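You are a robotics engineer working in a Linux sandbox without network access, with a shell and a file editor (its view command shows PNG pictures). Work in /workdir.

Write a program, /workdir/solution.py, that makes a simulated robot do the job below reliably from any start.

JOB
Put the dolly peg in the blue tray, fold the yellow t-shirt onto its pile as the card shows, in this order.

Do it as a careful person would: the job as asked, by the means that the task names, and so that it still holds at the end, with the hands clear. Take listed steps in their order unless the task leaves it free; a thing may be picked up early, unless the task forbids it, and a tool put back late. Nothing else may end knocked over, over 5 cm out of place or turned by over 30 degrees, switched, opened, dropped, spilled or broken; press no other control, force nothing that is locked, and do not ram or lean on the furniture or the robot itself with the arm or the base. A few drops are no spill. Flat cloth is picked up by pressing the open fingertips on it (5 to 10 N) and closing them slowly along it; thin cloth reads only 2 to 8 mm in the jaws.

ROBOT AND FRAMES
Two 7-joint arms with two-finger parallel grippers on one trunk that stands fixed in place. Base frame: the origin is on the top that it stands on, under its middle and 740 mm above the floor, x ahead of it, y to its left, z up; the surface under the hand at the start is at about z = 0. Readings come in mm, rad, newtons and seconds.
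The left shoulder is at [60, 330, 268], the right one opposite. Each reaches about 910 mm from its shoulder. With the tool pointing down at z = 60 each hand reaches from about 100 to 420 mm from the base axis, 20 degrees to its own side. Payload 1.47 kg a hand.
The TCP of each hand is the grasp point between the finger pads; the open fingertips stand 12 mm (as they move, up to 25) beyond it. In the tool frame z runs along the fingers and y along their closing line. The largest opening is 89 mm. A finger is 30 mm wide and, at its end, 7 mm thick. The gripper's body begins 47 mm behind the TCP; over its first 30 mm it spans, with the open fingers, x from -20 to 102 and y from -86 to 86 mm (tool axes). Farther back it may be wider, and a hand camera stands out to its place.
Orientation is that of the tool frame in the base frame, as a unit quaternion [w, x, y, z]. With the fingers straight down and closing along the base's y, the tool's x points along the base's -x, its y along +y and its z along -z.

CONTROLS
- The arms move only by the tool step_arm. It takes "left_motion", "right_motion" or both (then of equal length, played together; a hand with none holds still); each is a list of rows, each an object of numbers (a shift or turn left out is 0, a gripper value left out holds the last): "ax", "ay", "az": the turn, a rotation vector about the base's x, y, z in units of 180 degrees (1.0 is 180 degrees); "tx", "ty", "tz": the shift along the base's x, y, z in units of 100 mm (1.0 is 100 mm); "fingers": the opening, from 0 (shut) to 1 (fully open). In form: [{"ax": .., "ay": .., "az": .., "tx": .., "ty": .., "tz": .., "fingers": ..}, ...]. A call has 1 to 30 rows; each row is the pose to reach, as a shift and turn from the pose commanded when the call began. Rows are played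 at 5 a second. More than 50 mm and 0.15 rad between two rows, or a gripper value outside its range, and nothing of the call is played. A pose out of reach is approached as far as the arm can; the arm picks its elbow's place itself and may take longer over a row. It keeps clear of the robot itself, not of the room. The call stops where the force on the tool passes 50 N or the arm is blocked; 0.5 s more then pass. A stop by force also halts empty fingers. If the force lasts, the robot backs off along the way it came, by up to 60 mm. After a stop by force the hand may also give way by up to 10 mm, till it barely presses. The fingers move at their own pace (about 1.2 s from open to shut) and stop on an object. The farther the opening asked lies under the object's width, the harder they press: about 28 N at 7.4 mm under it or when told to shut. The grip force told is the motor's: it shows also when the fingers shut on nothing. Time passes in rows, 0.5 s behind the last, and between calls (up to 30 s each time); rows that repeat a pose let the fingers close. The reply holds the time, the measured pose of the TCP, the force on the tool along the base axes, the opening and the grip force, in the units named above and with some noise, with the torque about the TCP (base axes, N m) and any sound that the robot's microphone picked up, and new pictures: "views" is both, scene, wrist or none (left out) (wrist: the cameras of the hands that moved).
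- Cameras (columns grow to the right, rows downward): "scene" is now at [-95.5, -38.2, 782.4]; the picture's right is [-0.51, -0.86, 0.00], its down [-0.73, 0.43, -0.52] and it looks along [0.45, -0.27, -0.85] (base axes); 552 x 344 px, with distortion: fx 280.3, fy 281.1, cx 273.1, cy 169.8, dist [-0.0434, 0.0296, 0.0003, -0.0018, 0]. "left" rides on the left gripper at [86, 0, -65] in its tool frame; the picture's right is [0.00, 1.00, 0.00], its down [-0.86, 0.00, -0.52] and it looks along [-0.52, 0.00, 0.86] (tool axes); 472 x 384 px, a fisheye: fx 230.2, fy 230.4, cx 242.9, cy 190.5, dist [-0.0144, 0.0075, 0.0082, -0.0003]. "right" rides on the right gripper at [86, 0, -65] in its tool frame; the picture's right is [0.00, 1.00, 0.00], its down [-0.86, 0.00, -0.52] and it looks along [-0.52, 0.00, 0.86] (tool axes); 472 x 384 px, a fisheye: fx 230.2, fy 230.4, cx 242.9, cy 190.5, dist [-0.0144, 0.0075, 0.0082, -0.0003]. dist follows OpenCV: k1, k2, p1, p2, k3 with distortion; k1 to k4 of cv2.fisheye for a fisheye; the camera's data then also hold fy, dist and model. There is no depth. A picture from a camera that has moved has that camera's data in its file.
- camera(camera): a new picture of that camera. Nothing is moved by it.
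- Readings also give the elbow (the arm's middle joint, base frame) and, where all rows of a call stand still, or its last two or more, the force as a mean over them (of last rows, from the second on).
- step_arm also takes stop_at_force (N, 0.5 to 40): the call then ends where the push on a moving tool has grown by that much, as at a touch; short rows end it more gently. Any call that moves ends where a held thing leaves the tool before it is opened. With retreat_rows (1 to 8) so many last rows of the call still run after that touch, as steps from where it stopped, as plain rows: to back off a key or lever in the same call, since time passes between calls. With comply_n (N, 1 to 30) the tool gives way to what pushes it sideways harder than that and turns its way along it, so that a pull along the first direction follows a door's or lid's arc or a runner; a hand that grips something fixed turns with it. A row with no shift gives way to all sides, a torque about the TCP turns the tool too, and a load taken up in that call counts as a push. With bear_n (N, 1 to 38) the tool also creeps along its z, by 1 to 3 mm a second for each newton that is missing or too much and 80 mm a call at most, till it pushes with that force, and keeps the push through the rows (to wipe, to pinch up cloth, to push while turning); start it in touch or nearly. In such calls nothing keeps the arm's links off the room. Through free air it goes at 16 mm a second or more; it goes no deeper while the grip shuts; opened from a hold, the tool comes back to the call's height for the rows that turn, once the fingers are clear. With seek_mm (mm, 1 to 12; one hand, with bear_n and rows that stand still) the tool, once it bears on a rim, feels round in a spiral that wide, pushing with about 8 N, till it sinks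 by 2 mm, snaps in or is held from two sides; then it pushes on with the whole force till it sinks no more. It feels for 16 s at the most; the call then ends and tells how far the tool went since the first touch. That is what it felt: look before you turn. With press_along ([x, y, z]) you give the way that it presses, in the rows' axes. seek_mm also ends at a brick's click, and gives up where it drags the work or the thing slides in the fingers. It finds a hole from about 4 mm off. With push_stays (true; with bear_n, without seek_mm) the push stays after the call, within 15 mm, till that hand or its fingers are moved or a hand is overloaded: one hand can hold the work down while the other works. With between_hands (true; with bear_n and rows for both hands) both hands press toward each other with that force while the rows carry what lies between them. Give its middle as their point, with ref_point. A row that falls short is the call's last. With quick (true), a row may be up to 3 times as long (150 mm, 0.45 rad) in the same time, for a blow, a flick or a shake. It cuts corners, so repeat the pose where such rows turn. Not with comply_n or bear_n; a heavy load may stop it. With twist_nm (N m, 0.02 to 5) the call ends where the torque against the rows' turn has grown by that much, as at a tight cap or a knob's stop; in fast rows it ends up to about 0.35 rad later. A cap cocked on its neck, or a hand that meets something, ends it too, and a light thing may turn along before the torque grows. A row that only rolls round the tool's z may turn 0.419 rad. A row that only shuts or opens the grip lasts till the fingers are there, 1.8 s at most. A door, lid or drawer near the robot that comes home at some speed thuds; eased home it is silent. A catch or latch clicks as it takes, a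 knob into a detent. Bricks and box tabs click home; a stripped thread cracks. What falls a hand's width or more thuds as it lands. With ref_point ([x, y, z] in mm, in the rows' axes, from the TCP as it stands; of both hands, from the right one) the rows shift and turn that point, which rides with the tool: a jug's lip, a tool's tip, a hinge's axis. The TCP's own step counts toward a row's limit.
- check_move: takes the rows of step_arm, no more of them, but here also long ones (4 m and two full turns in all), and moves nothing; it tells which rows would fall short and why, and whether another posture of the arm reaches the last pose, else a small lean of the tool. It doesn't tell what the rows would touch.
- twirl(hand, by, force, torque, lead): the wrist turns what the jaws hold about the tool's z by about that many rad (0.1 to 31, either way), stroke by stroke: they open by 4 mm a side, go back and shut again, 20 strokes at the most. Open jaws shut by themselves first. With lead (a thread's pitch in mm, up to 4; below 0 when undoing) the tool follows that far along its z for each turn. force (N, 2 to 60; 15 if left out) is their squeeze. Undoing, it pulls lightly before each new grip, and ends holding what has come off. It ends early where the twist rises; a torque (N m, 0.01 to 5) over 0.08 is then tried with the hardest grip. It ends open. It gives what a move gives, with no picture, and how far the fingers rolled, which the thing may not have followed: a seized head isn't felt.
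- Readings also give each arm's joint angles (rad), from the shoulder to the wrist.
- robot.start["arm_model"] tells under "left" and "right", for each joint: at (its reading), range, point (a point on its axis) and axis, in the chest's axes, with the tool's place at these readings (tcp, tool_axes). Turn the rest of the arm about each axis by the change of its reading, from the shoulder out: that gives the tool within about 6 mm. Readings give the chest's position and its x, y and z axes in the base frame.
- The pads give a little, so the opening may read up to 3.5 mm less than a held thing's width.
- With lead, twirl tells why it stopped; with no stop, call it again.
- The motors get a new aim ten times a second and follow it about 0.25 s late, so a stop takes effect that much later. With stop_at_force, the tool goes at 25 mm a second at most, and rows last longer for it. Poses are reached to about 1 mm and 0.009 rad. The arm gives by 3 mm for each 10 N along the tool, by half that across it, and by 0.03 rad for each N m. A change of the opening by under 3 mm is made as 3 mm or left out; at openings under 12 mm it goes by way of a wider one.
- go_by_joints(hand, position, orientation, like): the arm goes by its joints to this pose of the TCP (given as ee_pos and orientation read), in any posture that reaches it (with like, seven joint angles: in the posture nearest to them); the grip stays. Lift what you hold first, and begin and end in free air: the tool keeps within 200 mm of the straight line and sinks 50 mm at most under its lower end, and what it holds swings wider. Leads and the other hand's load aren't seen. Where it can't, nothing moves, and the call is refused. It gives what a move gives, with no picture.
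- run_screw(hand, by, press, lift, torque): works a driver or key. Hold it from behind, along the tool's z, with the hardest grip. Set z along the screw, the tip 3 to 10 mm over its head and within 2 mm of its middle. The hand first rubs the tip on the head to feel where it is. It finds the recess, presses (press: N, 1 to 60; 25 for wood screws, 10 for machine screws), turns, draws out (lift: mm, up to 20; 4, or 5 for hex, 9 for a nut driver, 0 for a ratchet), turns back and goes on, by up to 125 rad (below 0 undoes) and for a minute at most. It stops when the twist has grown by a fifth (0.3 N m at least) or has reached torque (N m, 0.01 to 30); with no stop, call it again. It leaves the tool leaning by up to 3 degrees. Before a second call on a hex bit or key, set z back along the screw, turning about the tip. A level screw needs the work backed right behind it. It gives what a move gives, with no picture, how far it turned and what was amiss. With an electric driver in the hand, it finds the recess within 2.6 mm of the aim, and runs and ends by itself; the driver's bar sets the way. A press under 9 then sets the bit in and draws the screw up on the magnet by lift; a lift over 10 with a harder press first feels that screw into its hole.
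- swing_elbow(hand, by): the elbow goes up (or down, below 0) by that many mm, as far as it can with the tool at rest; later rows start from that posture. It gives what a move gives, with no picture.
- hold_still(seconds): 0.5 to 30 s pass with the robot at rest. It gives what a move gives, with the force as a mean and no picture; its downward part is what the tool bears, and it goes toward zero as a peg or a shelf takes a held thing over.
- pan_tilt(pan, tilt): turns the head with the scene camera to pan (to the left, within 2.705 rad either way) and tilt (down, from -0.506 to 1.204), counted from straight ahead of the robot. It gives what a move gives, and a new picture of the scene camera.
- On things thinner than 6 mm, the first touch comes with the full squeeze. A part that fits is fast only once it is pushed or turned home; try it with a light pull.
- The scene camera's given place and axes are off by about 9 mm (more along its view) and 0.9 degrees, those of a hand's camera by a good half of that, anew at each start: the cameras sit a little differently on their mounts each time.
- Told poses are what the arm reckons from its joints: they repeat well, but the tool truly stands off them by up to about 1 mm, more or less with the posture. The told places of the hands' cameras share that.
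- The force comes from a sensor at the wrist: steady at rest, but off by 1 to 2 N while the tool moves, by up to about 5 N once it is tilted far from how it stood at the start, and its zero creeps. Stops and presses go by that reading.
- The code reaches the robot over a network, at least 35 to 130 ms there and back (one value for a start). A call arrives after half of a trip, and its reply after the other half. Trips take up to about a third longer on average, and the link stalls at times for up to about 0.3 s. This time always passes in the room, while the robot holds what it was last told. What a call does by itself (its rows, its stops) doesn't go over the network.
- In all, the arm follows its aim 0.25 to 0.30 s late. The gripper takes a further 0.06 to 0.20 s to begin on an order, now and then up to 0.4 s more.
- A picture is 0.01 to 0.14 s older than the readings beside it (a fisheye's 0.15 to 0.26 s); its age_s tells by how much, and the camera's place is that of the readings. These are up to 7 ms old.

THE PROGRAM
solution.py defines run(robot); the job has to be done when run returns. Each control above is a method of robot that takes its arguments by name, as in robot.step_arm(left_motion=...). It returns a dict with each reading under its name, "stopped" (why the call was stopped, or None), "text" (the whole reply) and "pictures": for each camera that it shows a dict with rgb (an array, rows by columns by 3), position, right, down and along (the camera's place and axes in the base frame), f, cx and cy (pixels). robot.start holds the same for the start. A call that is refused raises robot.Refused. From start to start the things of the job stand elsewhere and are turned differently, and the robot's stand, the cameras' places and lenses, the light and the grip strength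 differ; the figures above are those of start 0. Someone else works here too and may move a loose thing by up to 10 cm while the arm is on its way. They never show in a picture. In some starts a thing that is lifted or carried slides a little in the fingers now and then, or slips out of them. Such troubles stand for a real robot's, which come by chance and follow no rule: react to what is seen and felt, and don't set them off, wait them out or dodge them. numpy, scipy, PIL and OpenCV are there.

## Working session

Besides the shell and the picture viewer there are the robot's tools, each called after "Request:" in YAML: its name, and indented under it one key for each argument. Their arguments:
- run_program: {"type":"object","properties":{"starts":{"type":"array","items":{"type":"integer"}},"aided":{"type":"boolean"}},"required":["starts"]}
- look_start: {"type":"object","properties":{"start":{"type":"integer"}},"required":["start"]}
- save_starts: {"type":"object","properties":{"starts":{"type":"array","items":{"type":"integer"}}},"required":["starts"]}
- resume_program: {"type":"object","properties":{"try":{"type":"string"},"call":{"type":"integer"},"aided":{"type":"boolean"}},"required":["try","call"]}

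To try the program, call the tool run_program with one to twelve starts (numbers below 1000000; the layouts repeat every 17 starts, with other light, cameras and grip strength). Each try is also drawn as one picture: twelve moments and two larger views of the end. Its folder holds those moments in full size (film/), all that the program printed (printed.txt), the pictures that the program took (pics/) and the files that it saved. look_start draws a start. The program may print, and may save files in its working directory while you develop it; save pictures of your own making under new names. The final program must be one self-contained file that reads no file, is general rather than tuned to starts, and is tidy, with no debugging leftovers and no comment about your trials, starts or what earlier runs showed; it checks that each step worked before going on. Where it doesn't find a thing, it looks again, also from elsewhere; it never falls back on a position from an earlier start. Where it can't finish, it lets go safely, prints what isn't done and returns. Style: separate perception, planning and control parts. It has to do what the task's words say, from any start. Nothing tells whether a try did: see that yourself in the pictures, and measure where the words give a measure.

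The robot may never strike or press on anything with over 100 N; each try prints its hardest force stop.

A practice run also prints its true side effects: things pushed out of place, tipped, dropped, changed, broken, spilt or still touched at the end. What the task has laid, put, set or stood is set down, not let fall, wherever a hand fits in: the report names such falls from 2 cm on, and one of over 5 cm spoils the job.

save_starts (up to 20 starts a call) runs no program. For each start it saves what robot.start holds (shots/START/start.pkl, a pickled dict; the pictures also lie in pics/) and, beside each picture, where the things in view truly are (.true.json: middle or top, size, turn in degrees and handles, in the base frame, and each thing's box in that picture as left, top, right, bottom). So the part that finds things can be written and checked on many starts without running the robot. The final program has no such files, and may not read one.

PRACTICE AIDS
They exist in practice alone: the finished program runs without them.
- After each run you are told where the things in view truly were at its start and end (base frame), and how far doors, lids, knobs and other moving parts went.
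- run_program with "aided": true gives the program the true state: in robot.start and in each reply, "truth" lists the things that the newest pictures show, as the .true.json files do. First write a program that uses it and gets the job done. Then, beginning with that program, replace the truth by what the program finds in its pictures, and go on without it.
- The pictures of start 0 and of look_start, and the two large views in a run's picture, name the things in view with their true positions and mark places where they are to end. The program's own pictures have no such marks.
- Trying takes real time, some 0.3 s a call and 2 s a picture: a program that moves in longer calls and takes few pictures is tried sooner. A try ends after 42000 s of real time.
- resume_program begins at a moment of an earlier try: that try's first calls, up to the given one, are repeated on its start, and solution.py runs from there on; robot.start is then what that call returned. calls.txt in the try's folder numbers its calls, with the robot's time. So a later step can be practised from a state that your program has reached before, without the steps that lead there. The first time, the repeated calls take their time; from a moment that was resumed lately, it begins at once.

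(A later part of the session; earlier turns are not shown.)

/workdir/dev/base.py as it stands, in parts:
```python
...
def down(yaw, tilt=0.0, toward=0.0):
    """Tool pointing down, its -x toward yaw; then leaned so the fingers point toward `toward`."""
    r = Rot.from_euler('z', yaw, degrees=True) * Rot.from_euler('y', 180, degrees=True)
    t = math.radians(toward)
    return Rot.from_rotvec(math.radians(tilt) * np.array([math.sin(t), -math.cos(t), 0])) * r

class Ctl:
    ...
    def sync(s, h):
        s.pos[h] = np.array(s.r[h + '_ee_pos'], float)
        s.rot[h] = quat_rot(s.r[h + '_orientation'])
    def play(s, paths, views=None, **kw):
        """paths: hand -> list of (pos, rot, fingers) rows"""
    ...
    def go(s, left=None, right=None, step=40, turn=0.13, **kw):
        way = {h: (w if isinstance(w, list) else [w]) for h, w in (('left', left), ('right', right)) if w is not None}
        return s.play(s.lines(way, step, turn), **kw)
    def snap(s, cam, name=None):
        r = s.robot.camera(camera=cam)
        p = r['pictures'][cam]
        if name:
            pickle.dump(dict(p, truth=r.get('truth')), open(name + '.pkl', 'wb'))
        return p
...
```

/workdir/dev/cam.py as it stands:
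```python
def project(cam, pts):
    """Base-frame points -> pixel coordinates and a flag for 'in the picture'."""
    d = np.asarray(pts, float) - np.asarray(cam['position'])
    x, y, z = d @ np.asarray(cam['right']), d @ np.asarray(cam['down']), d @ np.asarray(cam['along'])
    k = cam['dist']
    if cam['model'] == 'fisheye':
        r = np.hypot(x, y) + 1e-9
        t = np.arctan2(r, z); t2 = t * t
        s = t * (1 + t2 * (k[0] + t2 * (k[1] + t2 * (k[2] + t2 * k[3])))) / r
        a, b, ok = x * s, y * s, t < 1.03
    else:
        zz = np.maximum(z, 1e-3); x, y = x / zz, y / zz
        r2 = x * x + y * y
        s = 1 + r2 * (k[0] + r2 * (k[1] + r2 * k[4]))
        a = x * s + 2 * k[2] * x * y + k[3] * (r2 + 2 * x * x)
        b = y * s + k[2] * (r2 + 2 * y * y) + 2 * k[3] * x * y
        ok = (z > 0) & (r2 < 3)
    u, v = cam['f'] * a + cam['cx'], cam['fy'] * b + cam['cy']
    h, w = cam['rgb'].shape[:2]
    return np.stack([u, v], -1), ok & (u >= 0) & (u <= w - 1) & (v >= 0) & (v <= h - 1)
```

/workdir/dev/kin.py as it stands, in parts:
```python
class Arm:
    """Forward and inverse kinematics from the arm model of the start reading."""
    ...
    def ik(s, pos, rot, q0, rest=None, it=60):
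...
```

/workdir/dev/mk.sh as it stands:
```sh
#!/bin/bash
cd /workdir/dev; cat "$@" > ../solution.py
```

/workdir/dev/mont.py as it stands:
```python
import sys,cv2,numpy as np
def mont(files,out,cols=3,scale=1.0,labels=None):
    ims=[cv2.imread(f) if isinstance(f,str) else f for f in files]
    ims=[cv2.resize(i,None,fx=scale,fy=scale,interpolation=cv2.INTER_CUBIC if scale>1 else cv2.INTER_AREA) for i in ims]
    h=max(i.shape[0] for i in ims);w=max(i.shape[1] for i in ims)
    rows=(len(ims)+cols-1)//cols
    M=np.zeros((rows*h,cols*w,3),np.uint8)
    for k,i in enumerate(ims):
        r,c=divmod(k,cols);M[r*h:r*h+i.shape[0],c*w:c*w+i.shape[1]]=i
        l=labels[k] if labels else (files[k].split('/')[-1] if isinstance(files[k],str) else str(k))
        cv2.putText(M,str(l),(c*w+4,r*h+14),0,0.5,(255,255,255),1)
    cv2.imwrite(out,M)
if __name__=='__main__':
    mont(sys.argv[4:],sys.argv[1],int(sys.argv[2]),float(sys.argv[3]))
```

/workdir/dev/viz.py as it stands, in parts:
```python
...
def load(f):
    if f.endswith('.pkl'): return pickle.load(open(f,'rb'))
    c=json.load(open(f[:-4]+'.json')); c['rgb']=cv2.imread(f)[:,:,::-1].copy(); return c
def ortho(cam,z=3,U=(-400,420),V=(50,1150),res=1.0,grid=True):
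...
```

View /workdir/dev/m1.png

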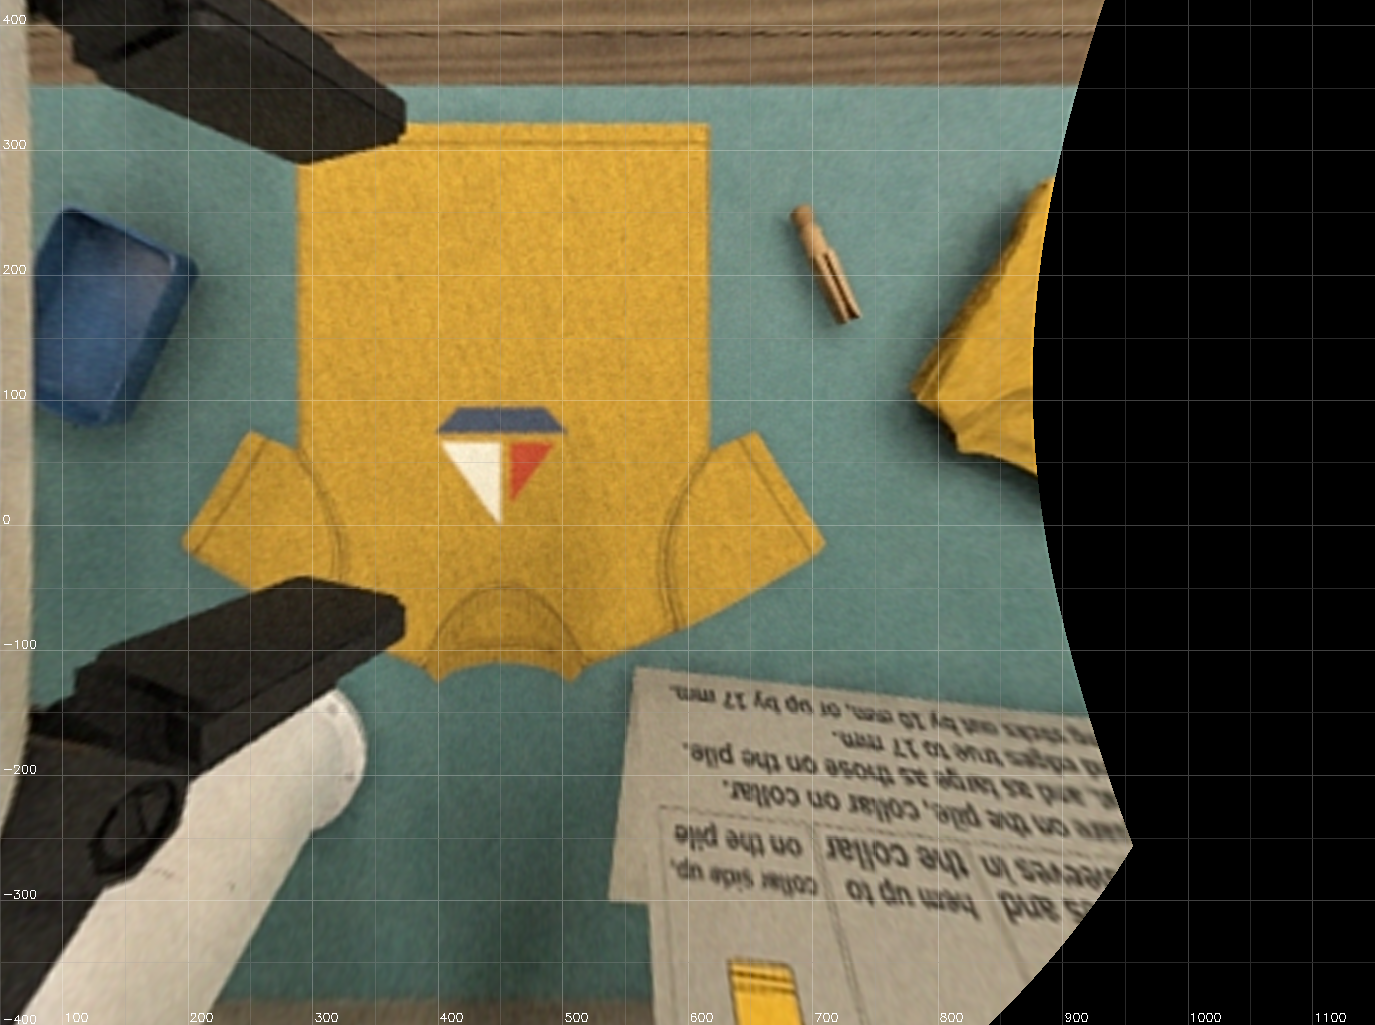

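View /workdir/dev/m2.png

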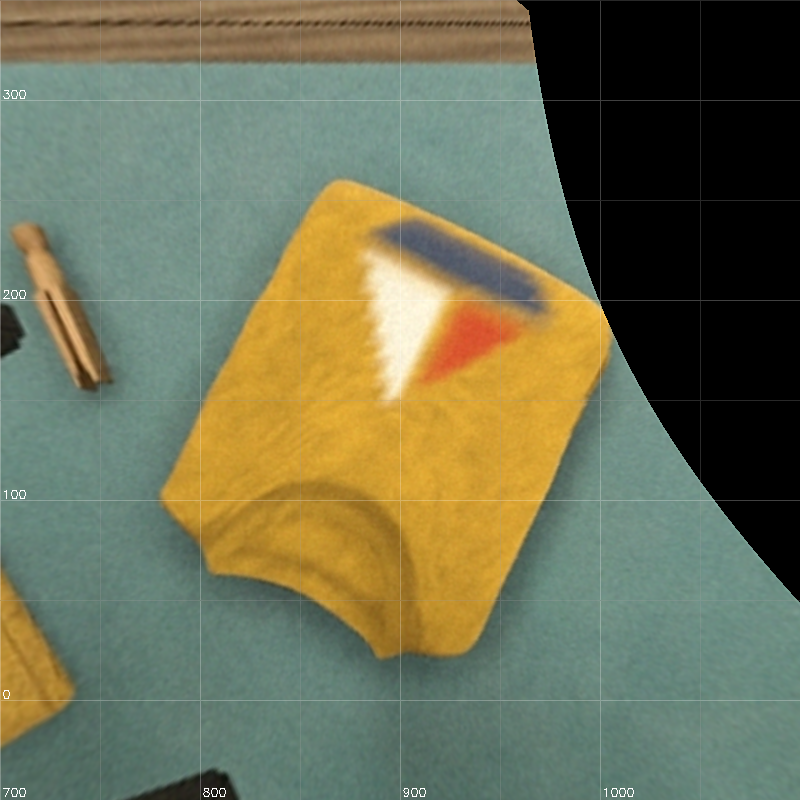

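```bash
cd /workdir; cat > dev/tb.py <<'E'
S = math.sqrt(.5)
def T(X, Y, z):
    return np.array([(Y + X) * S, (Y - X) * S, z])
def toT(p):
    p = np.asarray(p, float)
    return np.stack([(p[..., 0] - p[..., 1]) * S, (p[..., 0] + p[..., 1]) * S, p[..., 2]], -1)
def D(yaw, tilt=0, toward=0):
    return down(yaw - 45, tilt, toward - 45)
def jump(c, A, h, pos, rot, q0=None):
    q0 = np.array(c.r[h + '_joint angles']) if q0 is None else q0
    best = None
    for d in (0, 2.5, -2.5):
        qq = q0.copy(); qq[6] = np.clip(qq[6] + d, -3, 3)
        q, e, er = A.ik(np.array(pos, float), rot, qq, upright)
        sc = e + 100 * er + abs(q[2])
        if best is None or sc < best[0] - 0.01: best = (sc, q)
    x = rot.as_quat()
    c.r = c.robot.go_by_joints(hand=h, position=[float(v) for v in pos], orientation=[float(x[i]) for i in (3, 0, 1, 2)], like=[float(v) for v in best[1]])
    c.sync(h)
def st(c, tag, hands=('left', 'right')):
    r = c.r
    print(tag, 't=%.1f' % r['time'], r['stopped'] or '', ' | '.join('%s %s F%s w%.1f g%.0f' % (h[0], np.round(toT(r[h + '_ee_pos']), 1), r[h + '_force'], r[h + '_width'], r[h + '_gripper_force']) for h in hands))
def hold(c, hands, n, g=None):
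    return {h: [(c.pos[h], c.rot[h], g if not isinstance(g, (list, np.ndarray)) else g[i]) for i in range(n)] for h in hands}
E
cat > dev/e2.py <<'E'
def run(robot):
    c = Ctl(robot)
    R = Arm(robot.start, 'right'); L = Arm(robot.start, 'left')
    c.go(left=(T(315, 290, 120), D(90), 0.45), right=(T(620, 100, 250), D(120)))
    c.go(left=(T(315, 290, 40), D(90)), right=(T(520, 250, 120), D(170, 15, 170)))
    st(c, 'above')
    c.go(left=(T(315, 290, 10),), step=5, stop_at_force=3)
    st(c, 'touch')
    c.play(hold(c, ['left'], 3), bear_n=7)
    st(c, 'bear'); print(c.r['text'])
    c.snap('right'); c.snap('left')
    c.play(hold(c, ['left'], 10, list(np.linspace(0.4, 0, 8)) + [0, 0]), bear_n=7)
    st(c, 'closed'); print(c.r['text'])
    c.snap('right'); c.snap('left')
    c.go(left=(c.pos['left'] + [0, 0, 50],), step=15)
    st(c, 'lift'); robot.hold_still(seconds=0.5)
    c.snap('right'); c.snap('left')
    c.go(left=(T(380, 270, 130),), right=(T(600, 200, 200),), step=20)
    st(c, 'lift'); robot.hold_still(seconds=0.5)
    c.snap('right'); c.snap('left'); c.snap('scene')
    c.go(left=(T(430, 290, 35),), step=20)
    st(c, 'down')
    c.snap('right')
    c.play(hold(c, ['left'], 5, 0.4))
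    c.go(left=(T(430, 290, 130),), step=20)
    c.go(left=(T(300, 290, 200),), step=40)
    robot.hold_still(seconds=0.5)
    c.snap('right'); c.snap('left'); c.snap('scene')
E
dev/mk.sh base.py kin.py tb.py e2.py
```

```text
(no output)
```

Request:
run_program:
  starts: [0]
  aided: true

```text
start 0: the program ran to its end; ended at 27 s after 27 calls; force stops 0; side effects: none; picture: runs/005_start0/film.png
truly, at the start (base frame, mm): dolly peg middle [642.0, -356.0, 8.0], turned -111.0 degrees; dolly tray top [206.0, 18.0, 4.0], turned 109.0 degrees; yellow t-shirt middle [377.0, -259.0, 2.0], its own corners (two of the hem, then the upper outer ends) [[659.0, -213.0, 2.0], [424.0, 22.0, 2.0], [118.0, -162.0, 3.0], [475.0, -519.0, 3.0]], the middle of its top edge [234.0, -402.0, 2.0], 100% lying open; folding card middle [363.0, -704.0, 133.0], turned 128.0 degrees; blue tray middle [206.0, 18.0, 15.0], turned 109.0 degrees; folded yellow t-shirt middle [725.0, -537.0, 31.0], turned 108.0 degrees; folded yellow t-shirt middle [733.0, -542.0, 10.0], turned 106.0 degrees
truly, at the end (base frame, mm): dolly peg middle [642.0, -356.0, 8.0], turned -111.0 degrees; dolly tray top [206.0, 18.0, 4.0], turned 109.0 degrees; yellow t-shirt middle [390.0, -249.0, 4.0], its own corners (two of the hem, then the upper outer ends) [[651.0, -173.0, 2.0], [503.0, -62.0, 13.0], [180.0, -142.0, 2.0], [489.0, -492.0, 3.0]], the middle of its top edge [241.0, -392.0, 2.0], 86% lying open; blue tray middle [206.0, 18.0, 15.0], turned 109.0 degrees; folded yellow t-shirt middle [725.0, -537.0, 31.0], turned 108.0 degrees; folded yellow t-shirt middle [733.0, -542.0, 10.0], turned 106.0 degrees
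es on the row's line, as far along as the tool got l [315.4 289.8  26.9] F[-0.1, 0.2, 1.8] w39.6 g0 | r [519.6 250.  119.5] F[0.9, -0.3, -0.1] w88.8 g0
bear t=7.8  l [315.9 289.8  26.4] F[-0.3, 1.1, 6.1] w39.6 g0 | r [519.6 250.  119.5] F[0.7, -0.5, 0.3] w88.8 g0
time: 7.8
left_ee_pos: [428.3, -18.5, 26.4]
left_orientation: [0.002, -0.381, 0.925, -0.001]
left_force: [-0.3, 1.1, 6.1]
left_mean force: [-0.39, 1.0, 4.99]
left_wrist_torque: [-0.03, -0.03, 0.01]
left_width: 39.6
left_gripper_force: 0.4
left_joint angles: [0.82, 0.44, -0.063, 2.098, 0.044, 0.602, -1.632]
left_elbow: [180.0, 205.9, 510.9]
right_ee_pos: [544.2, -190.6, 119.5]
right_orientation: [-0.058, 0.879, -0.458, -0.116]
right_force: [0.7, -0.5, 0.3]
right_mean force: [0.86, -0.36, 0.17]
right_wrist_torque: [0.06, 0.09, 0.02]
right_width: 88.8
right_gripper_force: 0.0
right_joint angles: [-0.658, 0.503, 0.944, 1.951, -0.192, 0.988, 1.319]
right_elbow: [219.0, -398.9, 510.1]
left joints allow a turn about the tool's z of: [2.094, -5.411]
chest position: [0.0, -0.1, 268.1]
chest axes: [[1.0, 0.0, 0.0001], [0.0, 1.0, 0.0], [-0.0001, 0.0, 1.0]]
head pan, tilt: [-0.534, 1.021]
closed t=11.9  l [316.3 290.1  27.2] F[-0.7, 0.0, 7.0] w4.4 g28 | r [519.6 250.  119.6] F[1.0, -0.3, 0.2] w88.8 g0
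time: 11.9
left_ee_pos: [428.8, -18.5, 27.2]
left_orientation: [0.003, -0.38, 0.925, -0.003]
left_force: [-0.7, 0.0, 7.0]
left_mean force: [-0.14, -0.16, 7.1]
left_wrist_torque: [-0.05, -0.05, -0.01]
left_width: 4.4
left_gripper_force: 27.8
left_joint angles: [0.819, 0.438, -0.061, 2.1, 0.04, 0.597, -1.632]
left_elbow: [179.9, 207.1, 511.0]
right_ee_pos: [544.2, -190.6, 119.6]
right_orientation: [-0.058, 0.879, -0.458, -0.116]
right_force: [1.0, -0.3, 0.2]
right_mean force: [0.9, -0.36, 0.15]
right_wrist_torque: [0.04, 0.13, 0.03]
right_width: 88.8
right_gripper_force: 0.0
right_joint angles: [-0.658, 0.503, 0.944, 1.951, -0.192, 0.988, 1.319]
right_elbow: [219.0, -398.9, 510.1]
left joints allow a turn about the tool's z of: [2.094, -5.411]
chest position: [0.0, -0.1, 268.1]
chest axes: [[1.0, 0.0, 0.0001], [0.0, 1.0, 0.0], [-0.0001, 0.0, 1.0]]
head pan, tilt: [-0.534, 1.021]
lift t=13.5  l [315.3 289.7  73.5] F[-0.3, -0.2, 0.0] w4.0 g28 | r [519.6 250.  119.5] F[1.0, -0.4, 0.0] w88.8 g0
lift t=16.8  l [378.7 269.5 125.3] F[-0.6, 0.5, -0.3] w4.0 g28 | r [599.6 199.4 199.6] F[0.8, -0.2, 0.0] w88.8 g0
down t=20.0  l [429.2 290.3  31.7] F[-0.3, 0.6, 1.5] w4.0 g28 | r [599.4 199.6 199.5] F[0.8, 0.1, -0.1] w88.8 g0
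```

```bash
cd /workdir/dev; cat > pics.py <<'E'
import sys,glob
from mont import mont
d=sorted(glob.glob('/workdir/runs/%s_*'%sys.argv[1]))[0]
pat=sys.argv[2] if len(sys.argv)>2 else ''
cols=int(sys.argv[3]) if len(sys.argv)>3 else 4
sc=float(sys.argv[4]) if len(sys.argv)>4 else 1
f=[x for x in sorted(glob.glob(d+'/pics/*.png')) if '/000_' not in x and any(p in x.split('/')[-1] for p in pat.split(','))]
if len(sys.argv)>5:
    a,b=sys.argv[5].split(':'); f=f[int(a or 0):int(b) if b else None]
mont(f,'/workdir/dev/m1.png',cols,sc); print(len(f))
E
python3 pics.py 005
```

```text
13
```

View /workdir/dev/m1.png

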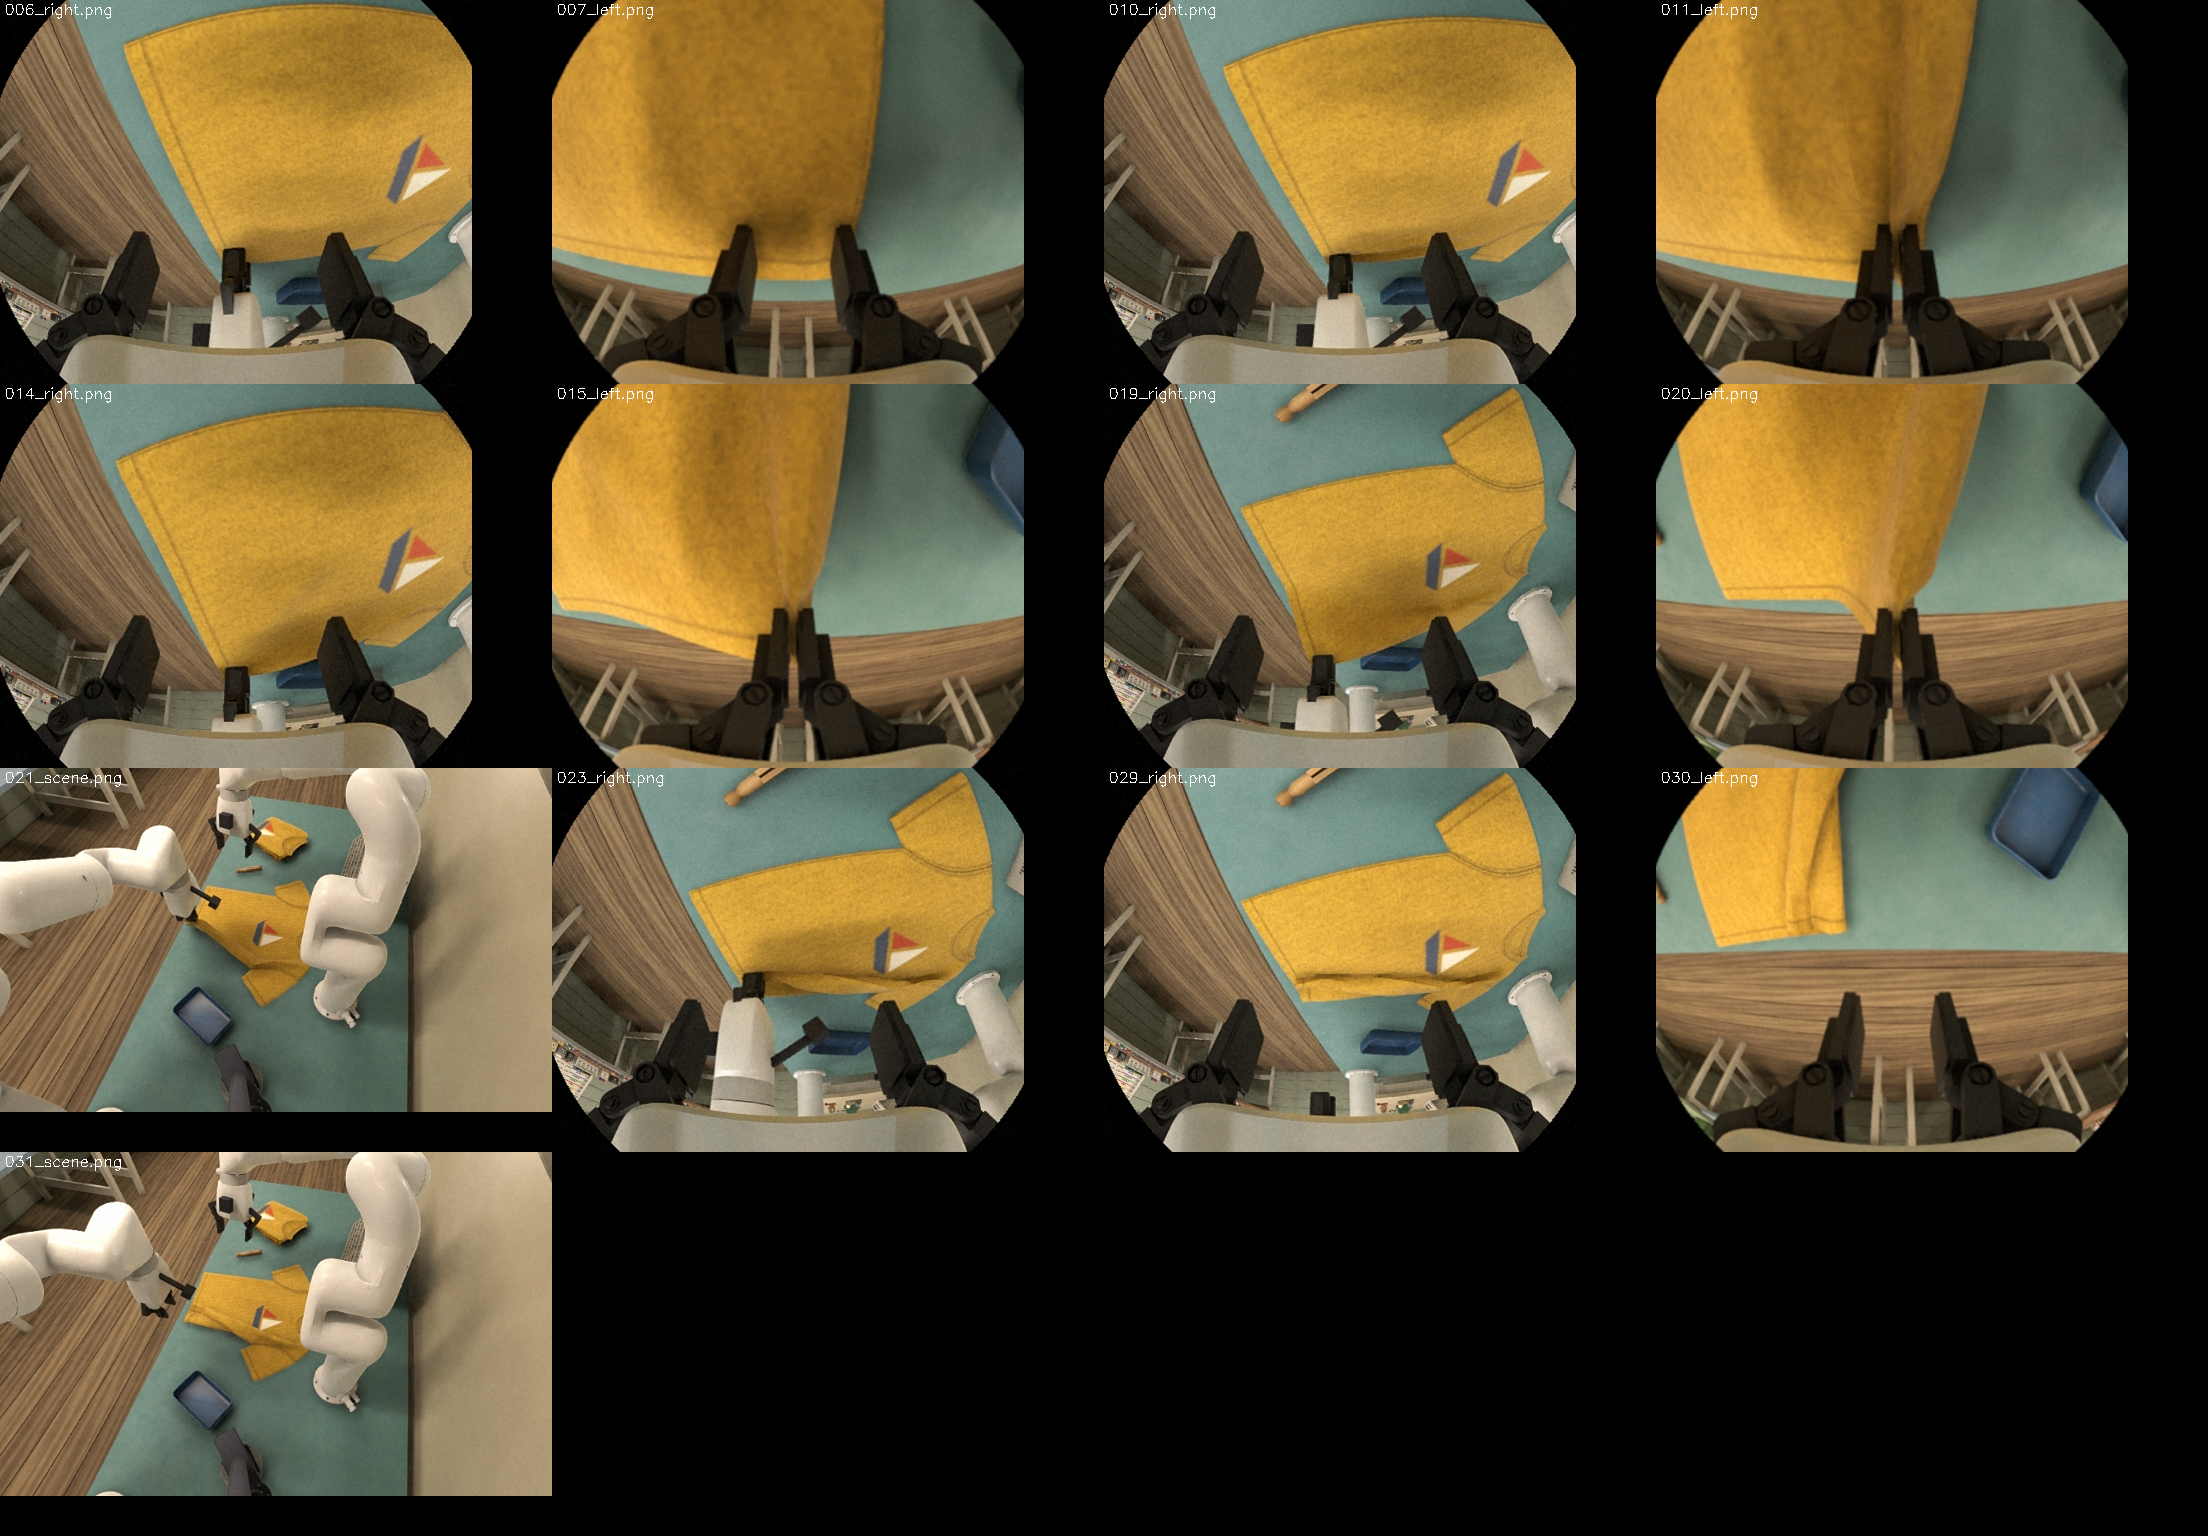

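```bash
cd /workdir; ls -la --time-style=full-iso runs/005_start0 runs/005_start0/pics | head -50; cat runs/005_start0/calls.txt; which gcc g++ cc clang tcc rustc go as ld; python3 -V; pip list 2>/dev/null; lscpu | egrep "Model name|Flags" | cut -c1-600
```

```text
runs/005_start0:
total 1204
drwxr-xr-x 4 agent agent    4096 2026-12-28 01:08:46.190256382 +0000 .
drwxr-xr-x 6 agent agent    4096 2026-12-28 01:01:11.142237189 +0000 ..
-rw-r--r-- 1 agent agent     478 1970-01-01 00:00:00.000000000 +0000 calls.txt
drwxr-xr-x 2 agent agent    4096 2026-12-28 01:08:46.174256381 +0000 film
-rw-r--r-- 1 agent agent 1194089 1970-01-01 00:00:00.000000000 +0000 film.png
drwxr-xr-x 2 agent agent    4096 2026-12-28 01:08:32.304314203 +0000 pics
-rw-r--r-- 1 agent agent    2736 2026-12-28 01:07:14.198252502 +0000 printed.txt
-rw-r--r-- 1 agent agent    8340 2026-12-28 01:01:11.150713376 +0000 solution.py

runs/005_start0/pics:
total 4652
drwxr-xr-x 2 agent agent   4096 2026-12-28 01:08:32.304314203 +0000 .
drwxr-xr-x 4 agent agent   4096 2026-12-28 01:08:46.190256382 +0000 ..
-rw-r--r-- 1 agent agent    268 1970-01-01 00:00:00.000000000 +0000 000_left.json
-rw-r--r-- 1 agent agent 278281 1970-01-01 00:00:00.000000000 +0000 000_left.png
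-rw-r--r-- 1 agent agent    271 1970-01-01 00:00:00.000000000 +0000 000_right.json
-rw-r--r-- 1 agent agent 326159 1970-01-01 00:00:00.000000000 +0000 000_right.png
-rw-r--r-- 1 agent agent    274 1970-01-01 00:00:00.000000000 +0000 000_scene.json
-rw-r--r-- 1 agent agent 302299 1970-01-01 00:00:00.000000000 +0000 000_scene.png
-rw-r--r-- 1 agent agent    275 1970-01-01 00:00:00.000000000 +0000 006_right.json
-rw-r--r-- 1 agent agent 309917 1970-01-01 00:00:00.000000000 +0000 006_right.png
-rw-r--r-- 1 agent agent    270 1970-01-01 00:00:00.000000000 +0000 007_left.json
-rw-r--r-- 1 agent agent 251766 1970-01-01 00:00:00.000000000 +0000 007_left.png
-rw-r--r-- 1 agent agent    275 1970-01-01 00:00:00.000000000 +0000 010_right.json
-rw-r--r-- 1 agent agent 310564 1970-01-01 00:00:00.000000000 +0000 010_right.png
-rw-r--r-- 1 agent agent    271 1970-01-01 00:00:00.000000000 +0000 011_left.json
-rw-r--r-- 1 agent agent 252663 1970-01-01 00:00:00.000000000 +0000 011_left.png
-rw-r--r-- 1 agent agent    275 1970-01-01 00:00:00.000000000 +0000 014_right.json
-rw-r--r-- 1 agent agent 309188 1970-01-01 00:00:00.000000000 +0000 014_right.png
-rw-r--r-- 1 agent agent    269 1970-01-01 00:00:00.000000000 +0000 015_left.json
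-rw-r--r-- 1 agent agent 256689 1970-01-01 00:00:00.000000000 +0000 015_left.png
-rw-r--r-- 1 agent agent    276 1970-01-01 00:00:00.000000000 +0000 019_right.json
-rw-r--r-- 1 agent agent 313453 1970-01-01 00:00:00.000000000 +0000 019_right.png
-rw-r--r-- 1 agent agent    272 1970-01-01 00:00:00.000000000 +0000 020_left.json
-rw-r--r-- 1 agent agent 259352 1970-01-01 00:00:00.000000000 +0000 020_left.png
-rw-r--r-- 1 agent agent    273 1970-01-01 00:00:00.000000000 +0000 021_scene.json
-rw-r--r-- 1 agent agent 300437 1970-01-01 00:00:00.000000000 +0000 021_scene.png
-rw-r--r-- 1 agent agent    275 1970-01-01 00:00:00.000000000 +0000 023_right.json
-rw-r--r-- 1 agent agent 313942 1970-01-01 00:00:00.000000000 +0000 023_right.png
-rw-r--r-- 1 agent agent    275 1970-01-01 00:00:00.000000000 +0000 029_right.json
-rw-r--r-- 1 agent agent 316645 1970-01-01 00:00:00.000000000 +0000 029_right.png
-rw-r--r-- 1 agent agent    271 1970-01-01 00:00:00.000000000 +0000 030_left.json
-rw-r--r-- 1 agent agent 260716 1970-01-01 00:00:00.000000000 +0000 030_left.png
-rw-r--r-- 1 agent agent    273 1970-01-01 00:00:00.000000000 +0000 031_scene.json
-rw-r--r-- 1 agent agent 302274 1970-01-01 00:00:00.000000000 +0000 031_scene.png
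1 2.8 s step_arm
2 5.0 s step_arm
3 6.5 s step_arm
4 7.8 s step_arm
5 7.8 s camera
6 7.9 s camera
7 11.9 s step_arm
8 12.0 s camera
9 12.1 s camera
10 13.5 s step_arm
11 14.6 s hold_still
12 14.7 s camera
13 14.8 s camera
14 16.8 s step_arm
15 17.9 s hold_still
16 18.0 s camera
17 18.1 s camera
18 18.1 s camera
19 20.0 s step_arm
20 20.0 s camera
21 22.3 s step_arm
22 23.9 s step_arm
23 25.5 s step_arm
24 26.5 s hold_still
25 26.6 s camera
26 26.7 s camera
27 26.8 s camera
Python 3.13.15which: no gcc in (/usr/local/sbin:/usr/local/bin:/usr/sbin:/usr/bin:/sbin:/bin)
which: no g++ in (/usr/local/sbin:/usr/local/bin:/usr/sbin:/usr/bin:/sbin:/bin)
which: no cc in (/usr/local/sbin:/usr/local/bin:/usr/sbin:/usr/bin:/sbin:/bin)
which: no clang in (/usr/local/sbin:/usr/local/bin:/usr/sbin:/usr/bin:/sbin:/bin)
which: no tcc in (/usr/local/sbin:/usr/local/bin:/usr/sbin:/usr/bin:/sbin:/bin)
which: no rustc in (/usr/local/sbin:/usr/local/bin:/usr/sbin:/usr/bin:/sbin:/bin)
which: no go in (/usr/local/sbin:/usr/local/bin:/usr/sbin:/usr/bin:/sbin:/bin)
which: no as in (/usr/local/sbin:/usr/local/bin:/usr/sbin:/usr/bin:/sbin:/bin)
which: no ld in (/usr/local/sbin:/usr/local/bin:/usr/sbin:/usr/bin:/sbin:/bin)
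bash: lscpu: command not found
```

Request:
run_program:
  starts: [0,2]
  aided: true

```text
start 0: the program ran to its end; ended at 44 s after 25 calls; force stops 0; side effects: none; picture: runs/006_start0/film.png
truly, at the start (base frame, mm): dolly peg middle [642.0, -356.0, 8.0], turned -111.0 degrees; dolly tray top [206.0, 18.0, 4.0], turned 109.0 degrees; yellow t-shirt middle [377.0, -259.0, 2.0], its own corners (two of the hem, then the upper outer ends) [[659.0, -213.0, 2.0], [424.0, 22.0, 2.0], [118.0, -162.0, 3.0], [475.0, -519.0, 3.0]], the middle of its top edge [234.0, -402.0, 2.0], 100% lying open; folding card middle [363.0, -704.0, 133.0], turned 128.0 degrees; blue tray middle [206.0, 18.0, 15.0], turned 109.0 degrees; folded yellow t-shirt middle [725.0, -537.0, 31.0], turned 108.0 degrees; folded yellow t-shirt middle [733.0, -542.0, 10.0], turned 106.0 degrees
truly, at the end (base frame, mm): dolly tray top [206.0, 18.0, 4.0], turned 109.0 degrees; yellow t-shirt middle [490.0, -284.0, 6.0], its own corners (two of the hem, then the upper outer ends) [[335.0, -146.0, 7.0], [414.0, -34.0, 5.0], [714.0, -230.0, 1.0], [596.0, -375.0, 6.0]], the middle of its top edge [587.0, -447.0, 10.0], 67% lying open; blue tray middle [206.0, 18.0, 15.0], turned 109.0 degrees
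   shirt [[617, 315, 2], [284, 315, 2], [198, -31, 3], [703, -31, 3], [450, -119, 2]] top 8.0 open 1.0
above t=11.0 real=31  l [596 300  37] F[-0.1, 0.5, 0.0] w30.8 e[ 94 288 353] | r [685  -8  34] F[0.1, 0.1, 0.0] w31.2 e[ 393 -133  535]
bear t=12.4 real=61  l [598 301  31] F[-1.5, 1.6, 4.7] w31.2 e[ 96 288 348] | r [687  -7  28] F[-1.8, 0.6, 7.9] w31.6 e[ 398 -130  533]
closed t=19.1 real=297  l [598 298  31] F[-1.8, -0.9, 7.0] w5.2 e[ 96 288 348] | r [687  -6  28] F[0.3, 1.0, 6.9] w3.6 e[ 398 -130  533]
   shirt [[618, 304, 4], [289, 308, 2], [218, -35, 2], [692, -28, 1], [472, -116, 2]] top 17.0 open 1.0
   shirt [[618, 304, 4], [289, 308, 2], [218, -35, 2], [692, -28, 1], [472, -116, 2]] top 17.0 open 1.0
key t=22.0 real=372  l [478 312 223] F[-0.3, 0.2, 0.0] w4.8 e[ 45 286 449] | r [531   3 314] F[0.5, 0.7, -0.4] w3.2 e[ 190 -251  547]
   shirt [[484, 317, 190], [313, 308, 2], [276, -55, 2], [540, -17, 288], [517, -86, 60]] top 301.0 open 0.55
key t=26.1 real=470  l [398 452 373] F[0.2, -0.7, -0.1] w3.2 e[-13 315 503] | r [704 395 464] F[0.1, 0.8, -0.1] w3.2 e[391 -50 504]
   shirt [[398, 457, 339], [395, 454, 56], [688, 441, -22], [733, 407, 446], [761, 380, 207]] top 456.0 open 0.13
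   shirt [[399, 457, 339], [395, 449, 56], [689, 430, -23], [733, 407, 447], [757, 366, 209]] top 457.0 open 0.12
key t=29.5 real=537  l [358 202 102] F[0.4, -0.1, 0.2] w3.2 e[-25 241 513] | r [664 144 195] F[-0.2, 0.6, -0.5] w3.2 e[ 357 -128  547]
   shirt [[356, 206, 69], [337, 357, -92], [681, 337, -168], [684, 145, 165], [756, 279, 6]] top 180.0 open 0.57
key t=32.6 real=600  l [330  32  93] F[0.1, -0.1, 0.3] w3.2 e[-23 192 499] | r [630 -61 176] F[0.1, 0.2, -0.2] w3.2 e[ 259 -202  565]
   shirt [[327, 36, 59], [313, 267, 6], [656, 346, 1], [650, -60, 146], [733, 95, 9]] top 161.0 open 0.87
key t=36.3 real=687  l [349 131  31] F[-1.5, -0.4, 5.0] w3.2 e[  2 215 487] | r [670 163  36] F[-0.1, 0.2, 0.7] w3.2 e[418 -77 504]
   shirt [[346, 133, 2], [315, 267, 5], [656, 348, 1], [689, 163, 5], [731, 103, 3]] top 35.0 open 0.67
   shirt [[340, 134, 7], [317, 269, 5], [668, 342, 1], [687, 156, 6], [731, 99, 10]] top 33.0 open 0.67
   shirt [[340, 134, 7], [317, 269, 5], [668, 342, 1], [687, 156, 6], [731, 99, 10]] top 33.0 open 0.67
end t=43.2 real=770  l [148 303 293] F[-0.1, 0.1, 0.1] w31.2 e[-276  305  552] | r [518 279 326] F[1.0, -0.1, 1.0] w31.2 e[ 288 -161  564]

start 2: the program ran to its end; ended at 43 s after 25 calls; force stops 0; side effects: none; picture: runs/006_start2/film.png
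truly, at the start (base frame, mm): dolly peg middle [711.0, -318.0, 8.0], turned -131.0 degrees; dolly tray top [211.0, -72.0, 4.0], turned 130.0 degrees; yellow t-shirt middle [413.0, -294.0, 2.0], its own corners (two of the hem, then the upper outer ends) [[694.0, -248.0, 2.0], [459.0, -13.0, 2.0], [153.0, -197.0, 3.0], [510.0, -554.0, 3.0]], the middle of its top edge [269.0, -438.0, 2.0], 100% lying open; folding card middle [452.0, -780.0, 133.0], turned 129.0 degrees; blue tray middle [211.0, -72.0, 15.0], turned 130.0 degrees; folded yellow t-shirt middle [687.0, -603.0, 31.0], turned 130.0 degrees; folded yellow t-shirt middle [687.0, -601.0, 10.0], turned 127.0 degrees
truly, at the end (base frame, mm): dolly tray top [211.0, -72.0, 4.0], turned 130.0 degrees; yellow t-shirt middle [503.0, -302.0, 6.0], its own corners (two of the hem, then the upper outer ends) [[338.0, -162.0, 7.0], [424.0, -72.0, 17.0], [726.0, -251.0, 1.0], [592.0, -389.0, 7.0]], the middle of its top edge [609.0, -467.0, 8.0], 70% lying open; blue tray middle [211.0, -72.0, 15.0], turned 130.0 degrees
   shirt [[666, 315, 2], [334, 315, 2], [247, -31, 3], [752, -31, 3], [500, -120, 2]] top 8.0 open 1.0
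above t=11.2 real=29  l [645 301  38] F[1.5, 1.1, 0.6] w30.7 e[103 287 311] | r [704 -30  34] F[0.1, 0.2, 0.0] w31.4 e[ 409 -156  532]
bear t=12.6 real=57  l [646 300  30] F[1.2, 1.8, 4.3] w30.7 e[105 287 304] | r [706 -30  27] F[-2.0, 0.6, 7.5] w31.7 e[ 415 -155  529]
closed t=19.4 real=334  l [647 299  30] F[0.8, 0.1, 7.2] w4.0 e[105 287 302] | r [706 -29  27] F[0.1, 1.6, 6.9] w3.6 e[ 415 -155  529]
   shirt [[663, 301, 7], [340, 309, 2], [267, -36, 2], [737, -34, 3], [521, -117, 2]] top 14.0 open 1.0
   shirt [[663, 301, 7], [340, 309, 2], [267, -36, 2], [737, -34, 3], [521, -117, 2]] top 14.0 open 1.0
key t=22.2 real=403  l [478 312 223] F[0.0, -0.2, 0.3] w1.7 e[ 44 285 450] | r [536 -20 285] F[0.2, 0.4, -0.5] w3.6 e[ 158 -217  540]
   shirt [[475, 311, 196], [350, 310, 2], [274, -42, 2], [559, -21, 239], [502, -109, 68]] top 269.0 open 0.56
key t=26.2 real=494  l [397 453 373] F[0.7, -0.3, 0.1] w1.7 e[-15 313 505] | r [726 392 434] F[-2.8, 0.1, -1.7] w3.3 e[415 -53 492]
   shirt [[400, 449, 346], [422, 496, 58], [725, 422, -27], [745, 432, 407], [808, 394, 215]] top 427.0 open 0.19
   shirt [[400, 449, 346], [422, 491, 56], [723, 427, -27], [745, 431, 407], [808, 390, 215]] top 427.0 open 0.18
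  !! left err 8.1 None
key t=29.5 real=556  l [357 201 102] F[0.4, 0.1, -0.1] w1.7 e[-26 238 513] | r [687 141 165] F[0.4, 0.6, -0.4] w3.3 e[ 388 -132  538]
   shirt [[356, 197, 76], [379, 399, -91], [708, 342, -170], [693, 165, 123], [783, 278, 18]] top 149.0 open 0.63
key t=32.2 real=608  l [332  30 101] F[0.1, 0.1, -0.1] w1.7 e[-27 188 500] | r [655 -52 148] F[0.2, 0.4, 0.0] w3.3 e[ 290 -178  565]
   shirt [[332, 25, 74], [352, 249, 17], [691, 333, 1], [663, -26, 108], [753, 80, 8]] top 132.0 open 0.85
key t=35.3 real=665  l [350 130  36] F[0.2, 0.1, 0.2] w1.7 e[ -1 211 489] | r [688 129  36] F[-0.7, 0.3, 1.1] w3.3 e[ 441 -116  504]
   shirt [[350, 127, 9], [351, 250, 17], [691, 334, 1], [693, 137, 5], [760, 100, 11]] top 41.0 open 0.69
   shirt [[354, 124, 7], [351, 249, 17], [691, 336, 1], [694, 144, 7], [761, 100, 8]] top 31.0 open 0.7
   shirt [[354, 124, 7], [351, 249, 17], [691, 336, 1], [694, 144, 7], [761, 100, 8]] top 31.0 open 0.7
end t=42.0 real=728  l [151 300 300] F[0.0, 0.2, 0.0] w30.7 e[-276  311  551] | r [518 279 326] F[-0.6, -0.7, -0.4] w31.4 e[ 285 -156  564]
```

```bash
cd /workdir/dev; cat load.txt | tr '\n' ';'; ls -l --time-style=full-iso ../runs/006*/{solution.py,printed.txt}; python3 -c "
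from viz import *
f=[x for s in (0,2) for x in sorted(glob.glob(f'../runs/006_start{s}/pics/*.png')) if '/000' not in x]
print(len(f))
mont(f[:10],'m1.png',4,0.85); 
mont([ortho(load(sorted(glob.glob(f'../runs/006_start{s}/pics/*right.png'))[-1]),U=(-150,400),V=(200,900),res=0.8) for s in (0,2)],'m2.png',2)
"
```

```text
0.00 0.02 0.00 2/125 1352;0.00 0.01 0.00 2/134 1372;0.00 0.01 0.00 2/134 1374;0.00 0.01 0.00 1/134 1376;0.00 0.00 0.00 2/134 1378;0.00 0.00 0.00 1/134 1380;0.00 0.00 0.00 1/134 1382;0.00 0.00 0.00 1/134 1384;0.00 0.00 0.00 1/134 1386;0.00 0.00 0.00 2/134 1388;0.00 0.00 0.00 1/133 1390;0.00 0.00 0.00 1/132 1392;-rw-r--r-- 1 agent agent  2395 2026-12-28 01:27:20.602303386 +0000 ../runs/006_start0/printed.txt
-rw-r--r-- 1 agent agent 10912 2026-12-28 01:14:29.189078407 +0000 ../runs/006_start0/solution.py
-rw-r--r-- 1 agent agent  2419 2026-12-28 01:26:38.706301619 +0000 ../runs/006_start2/printed.txt
-rw-r--r-- 1 agent agent 10912 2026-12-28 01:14:29.275228539 +0000 ../runs/006_start2/solution.py
20
```

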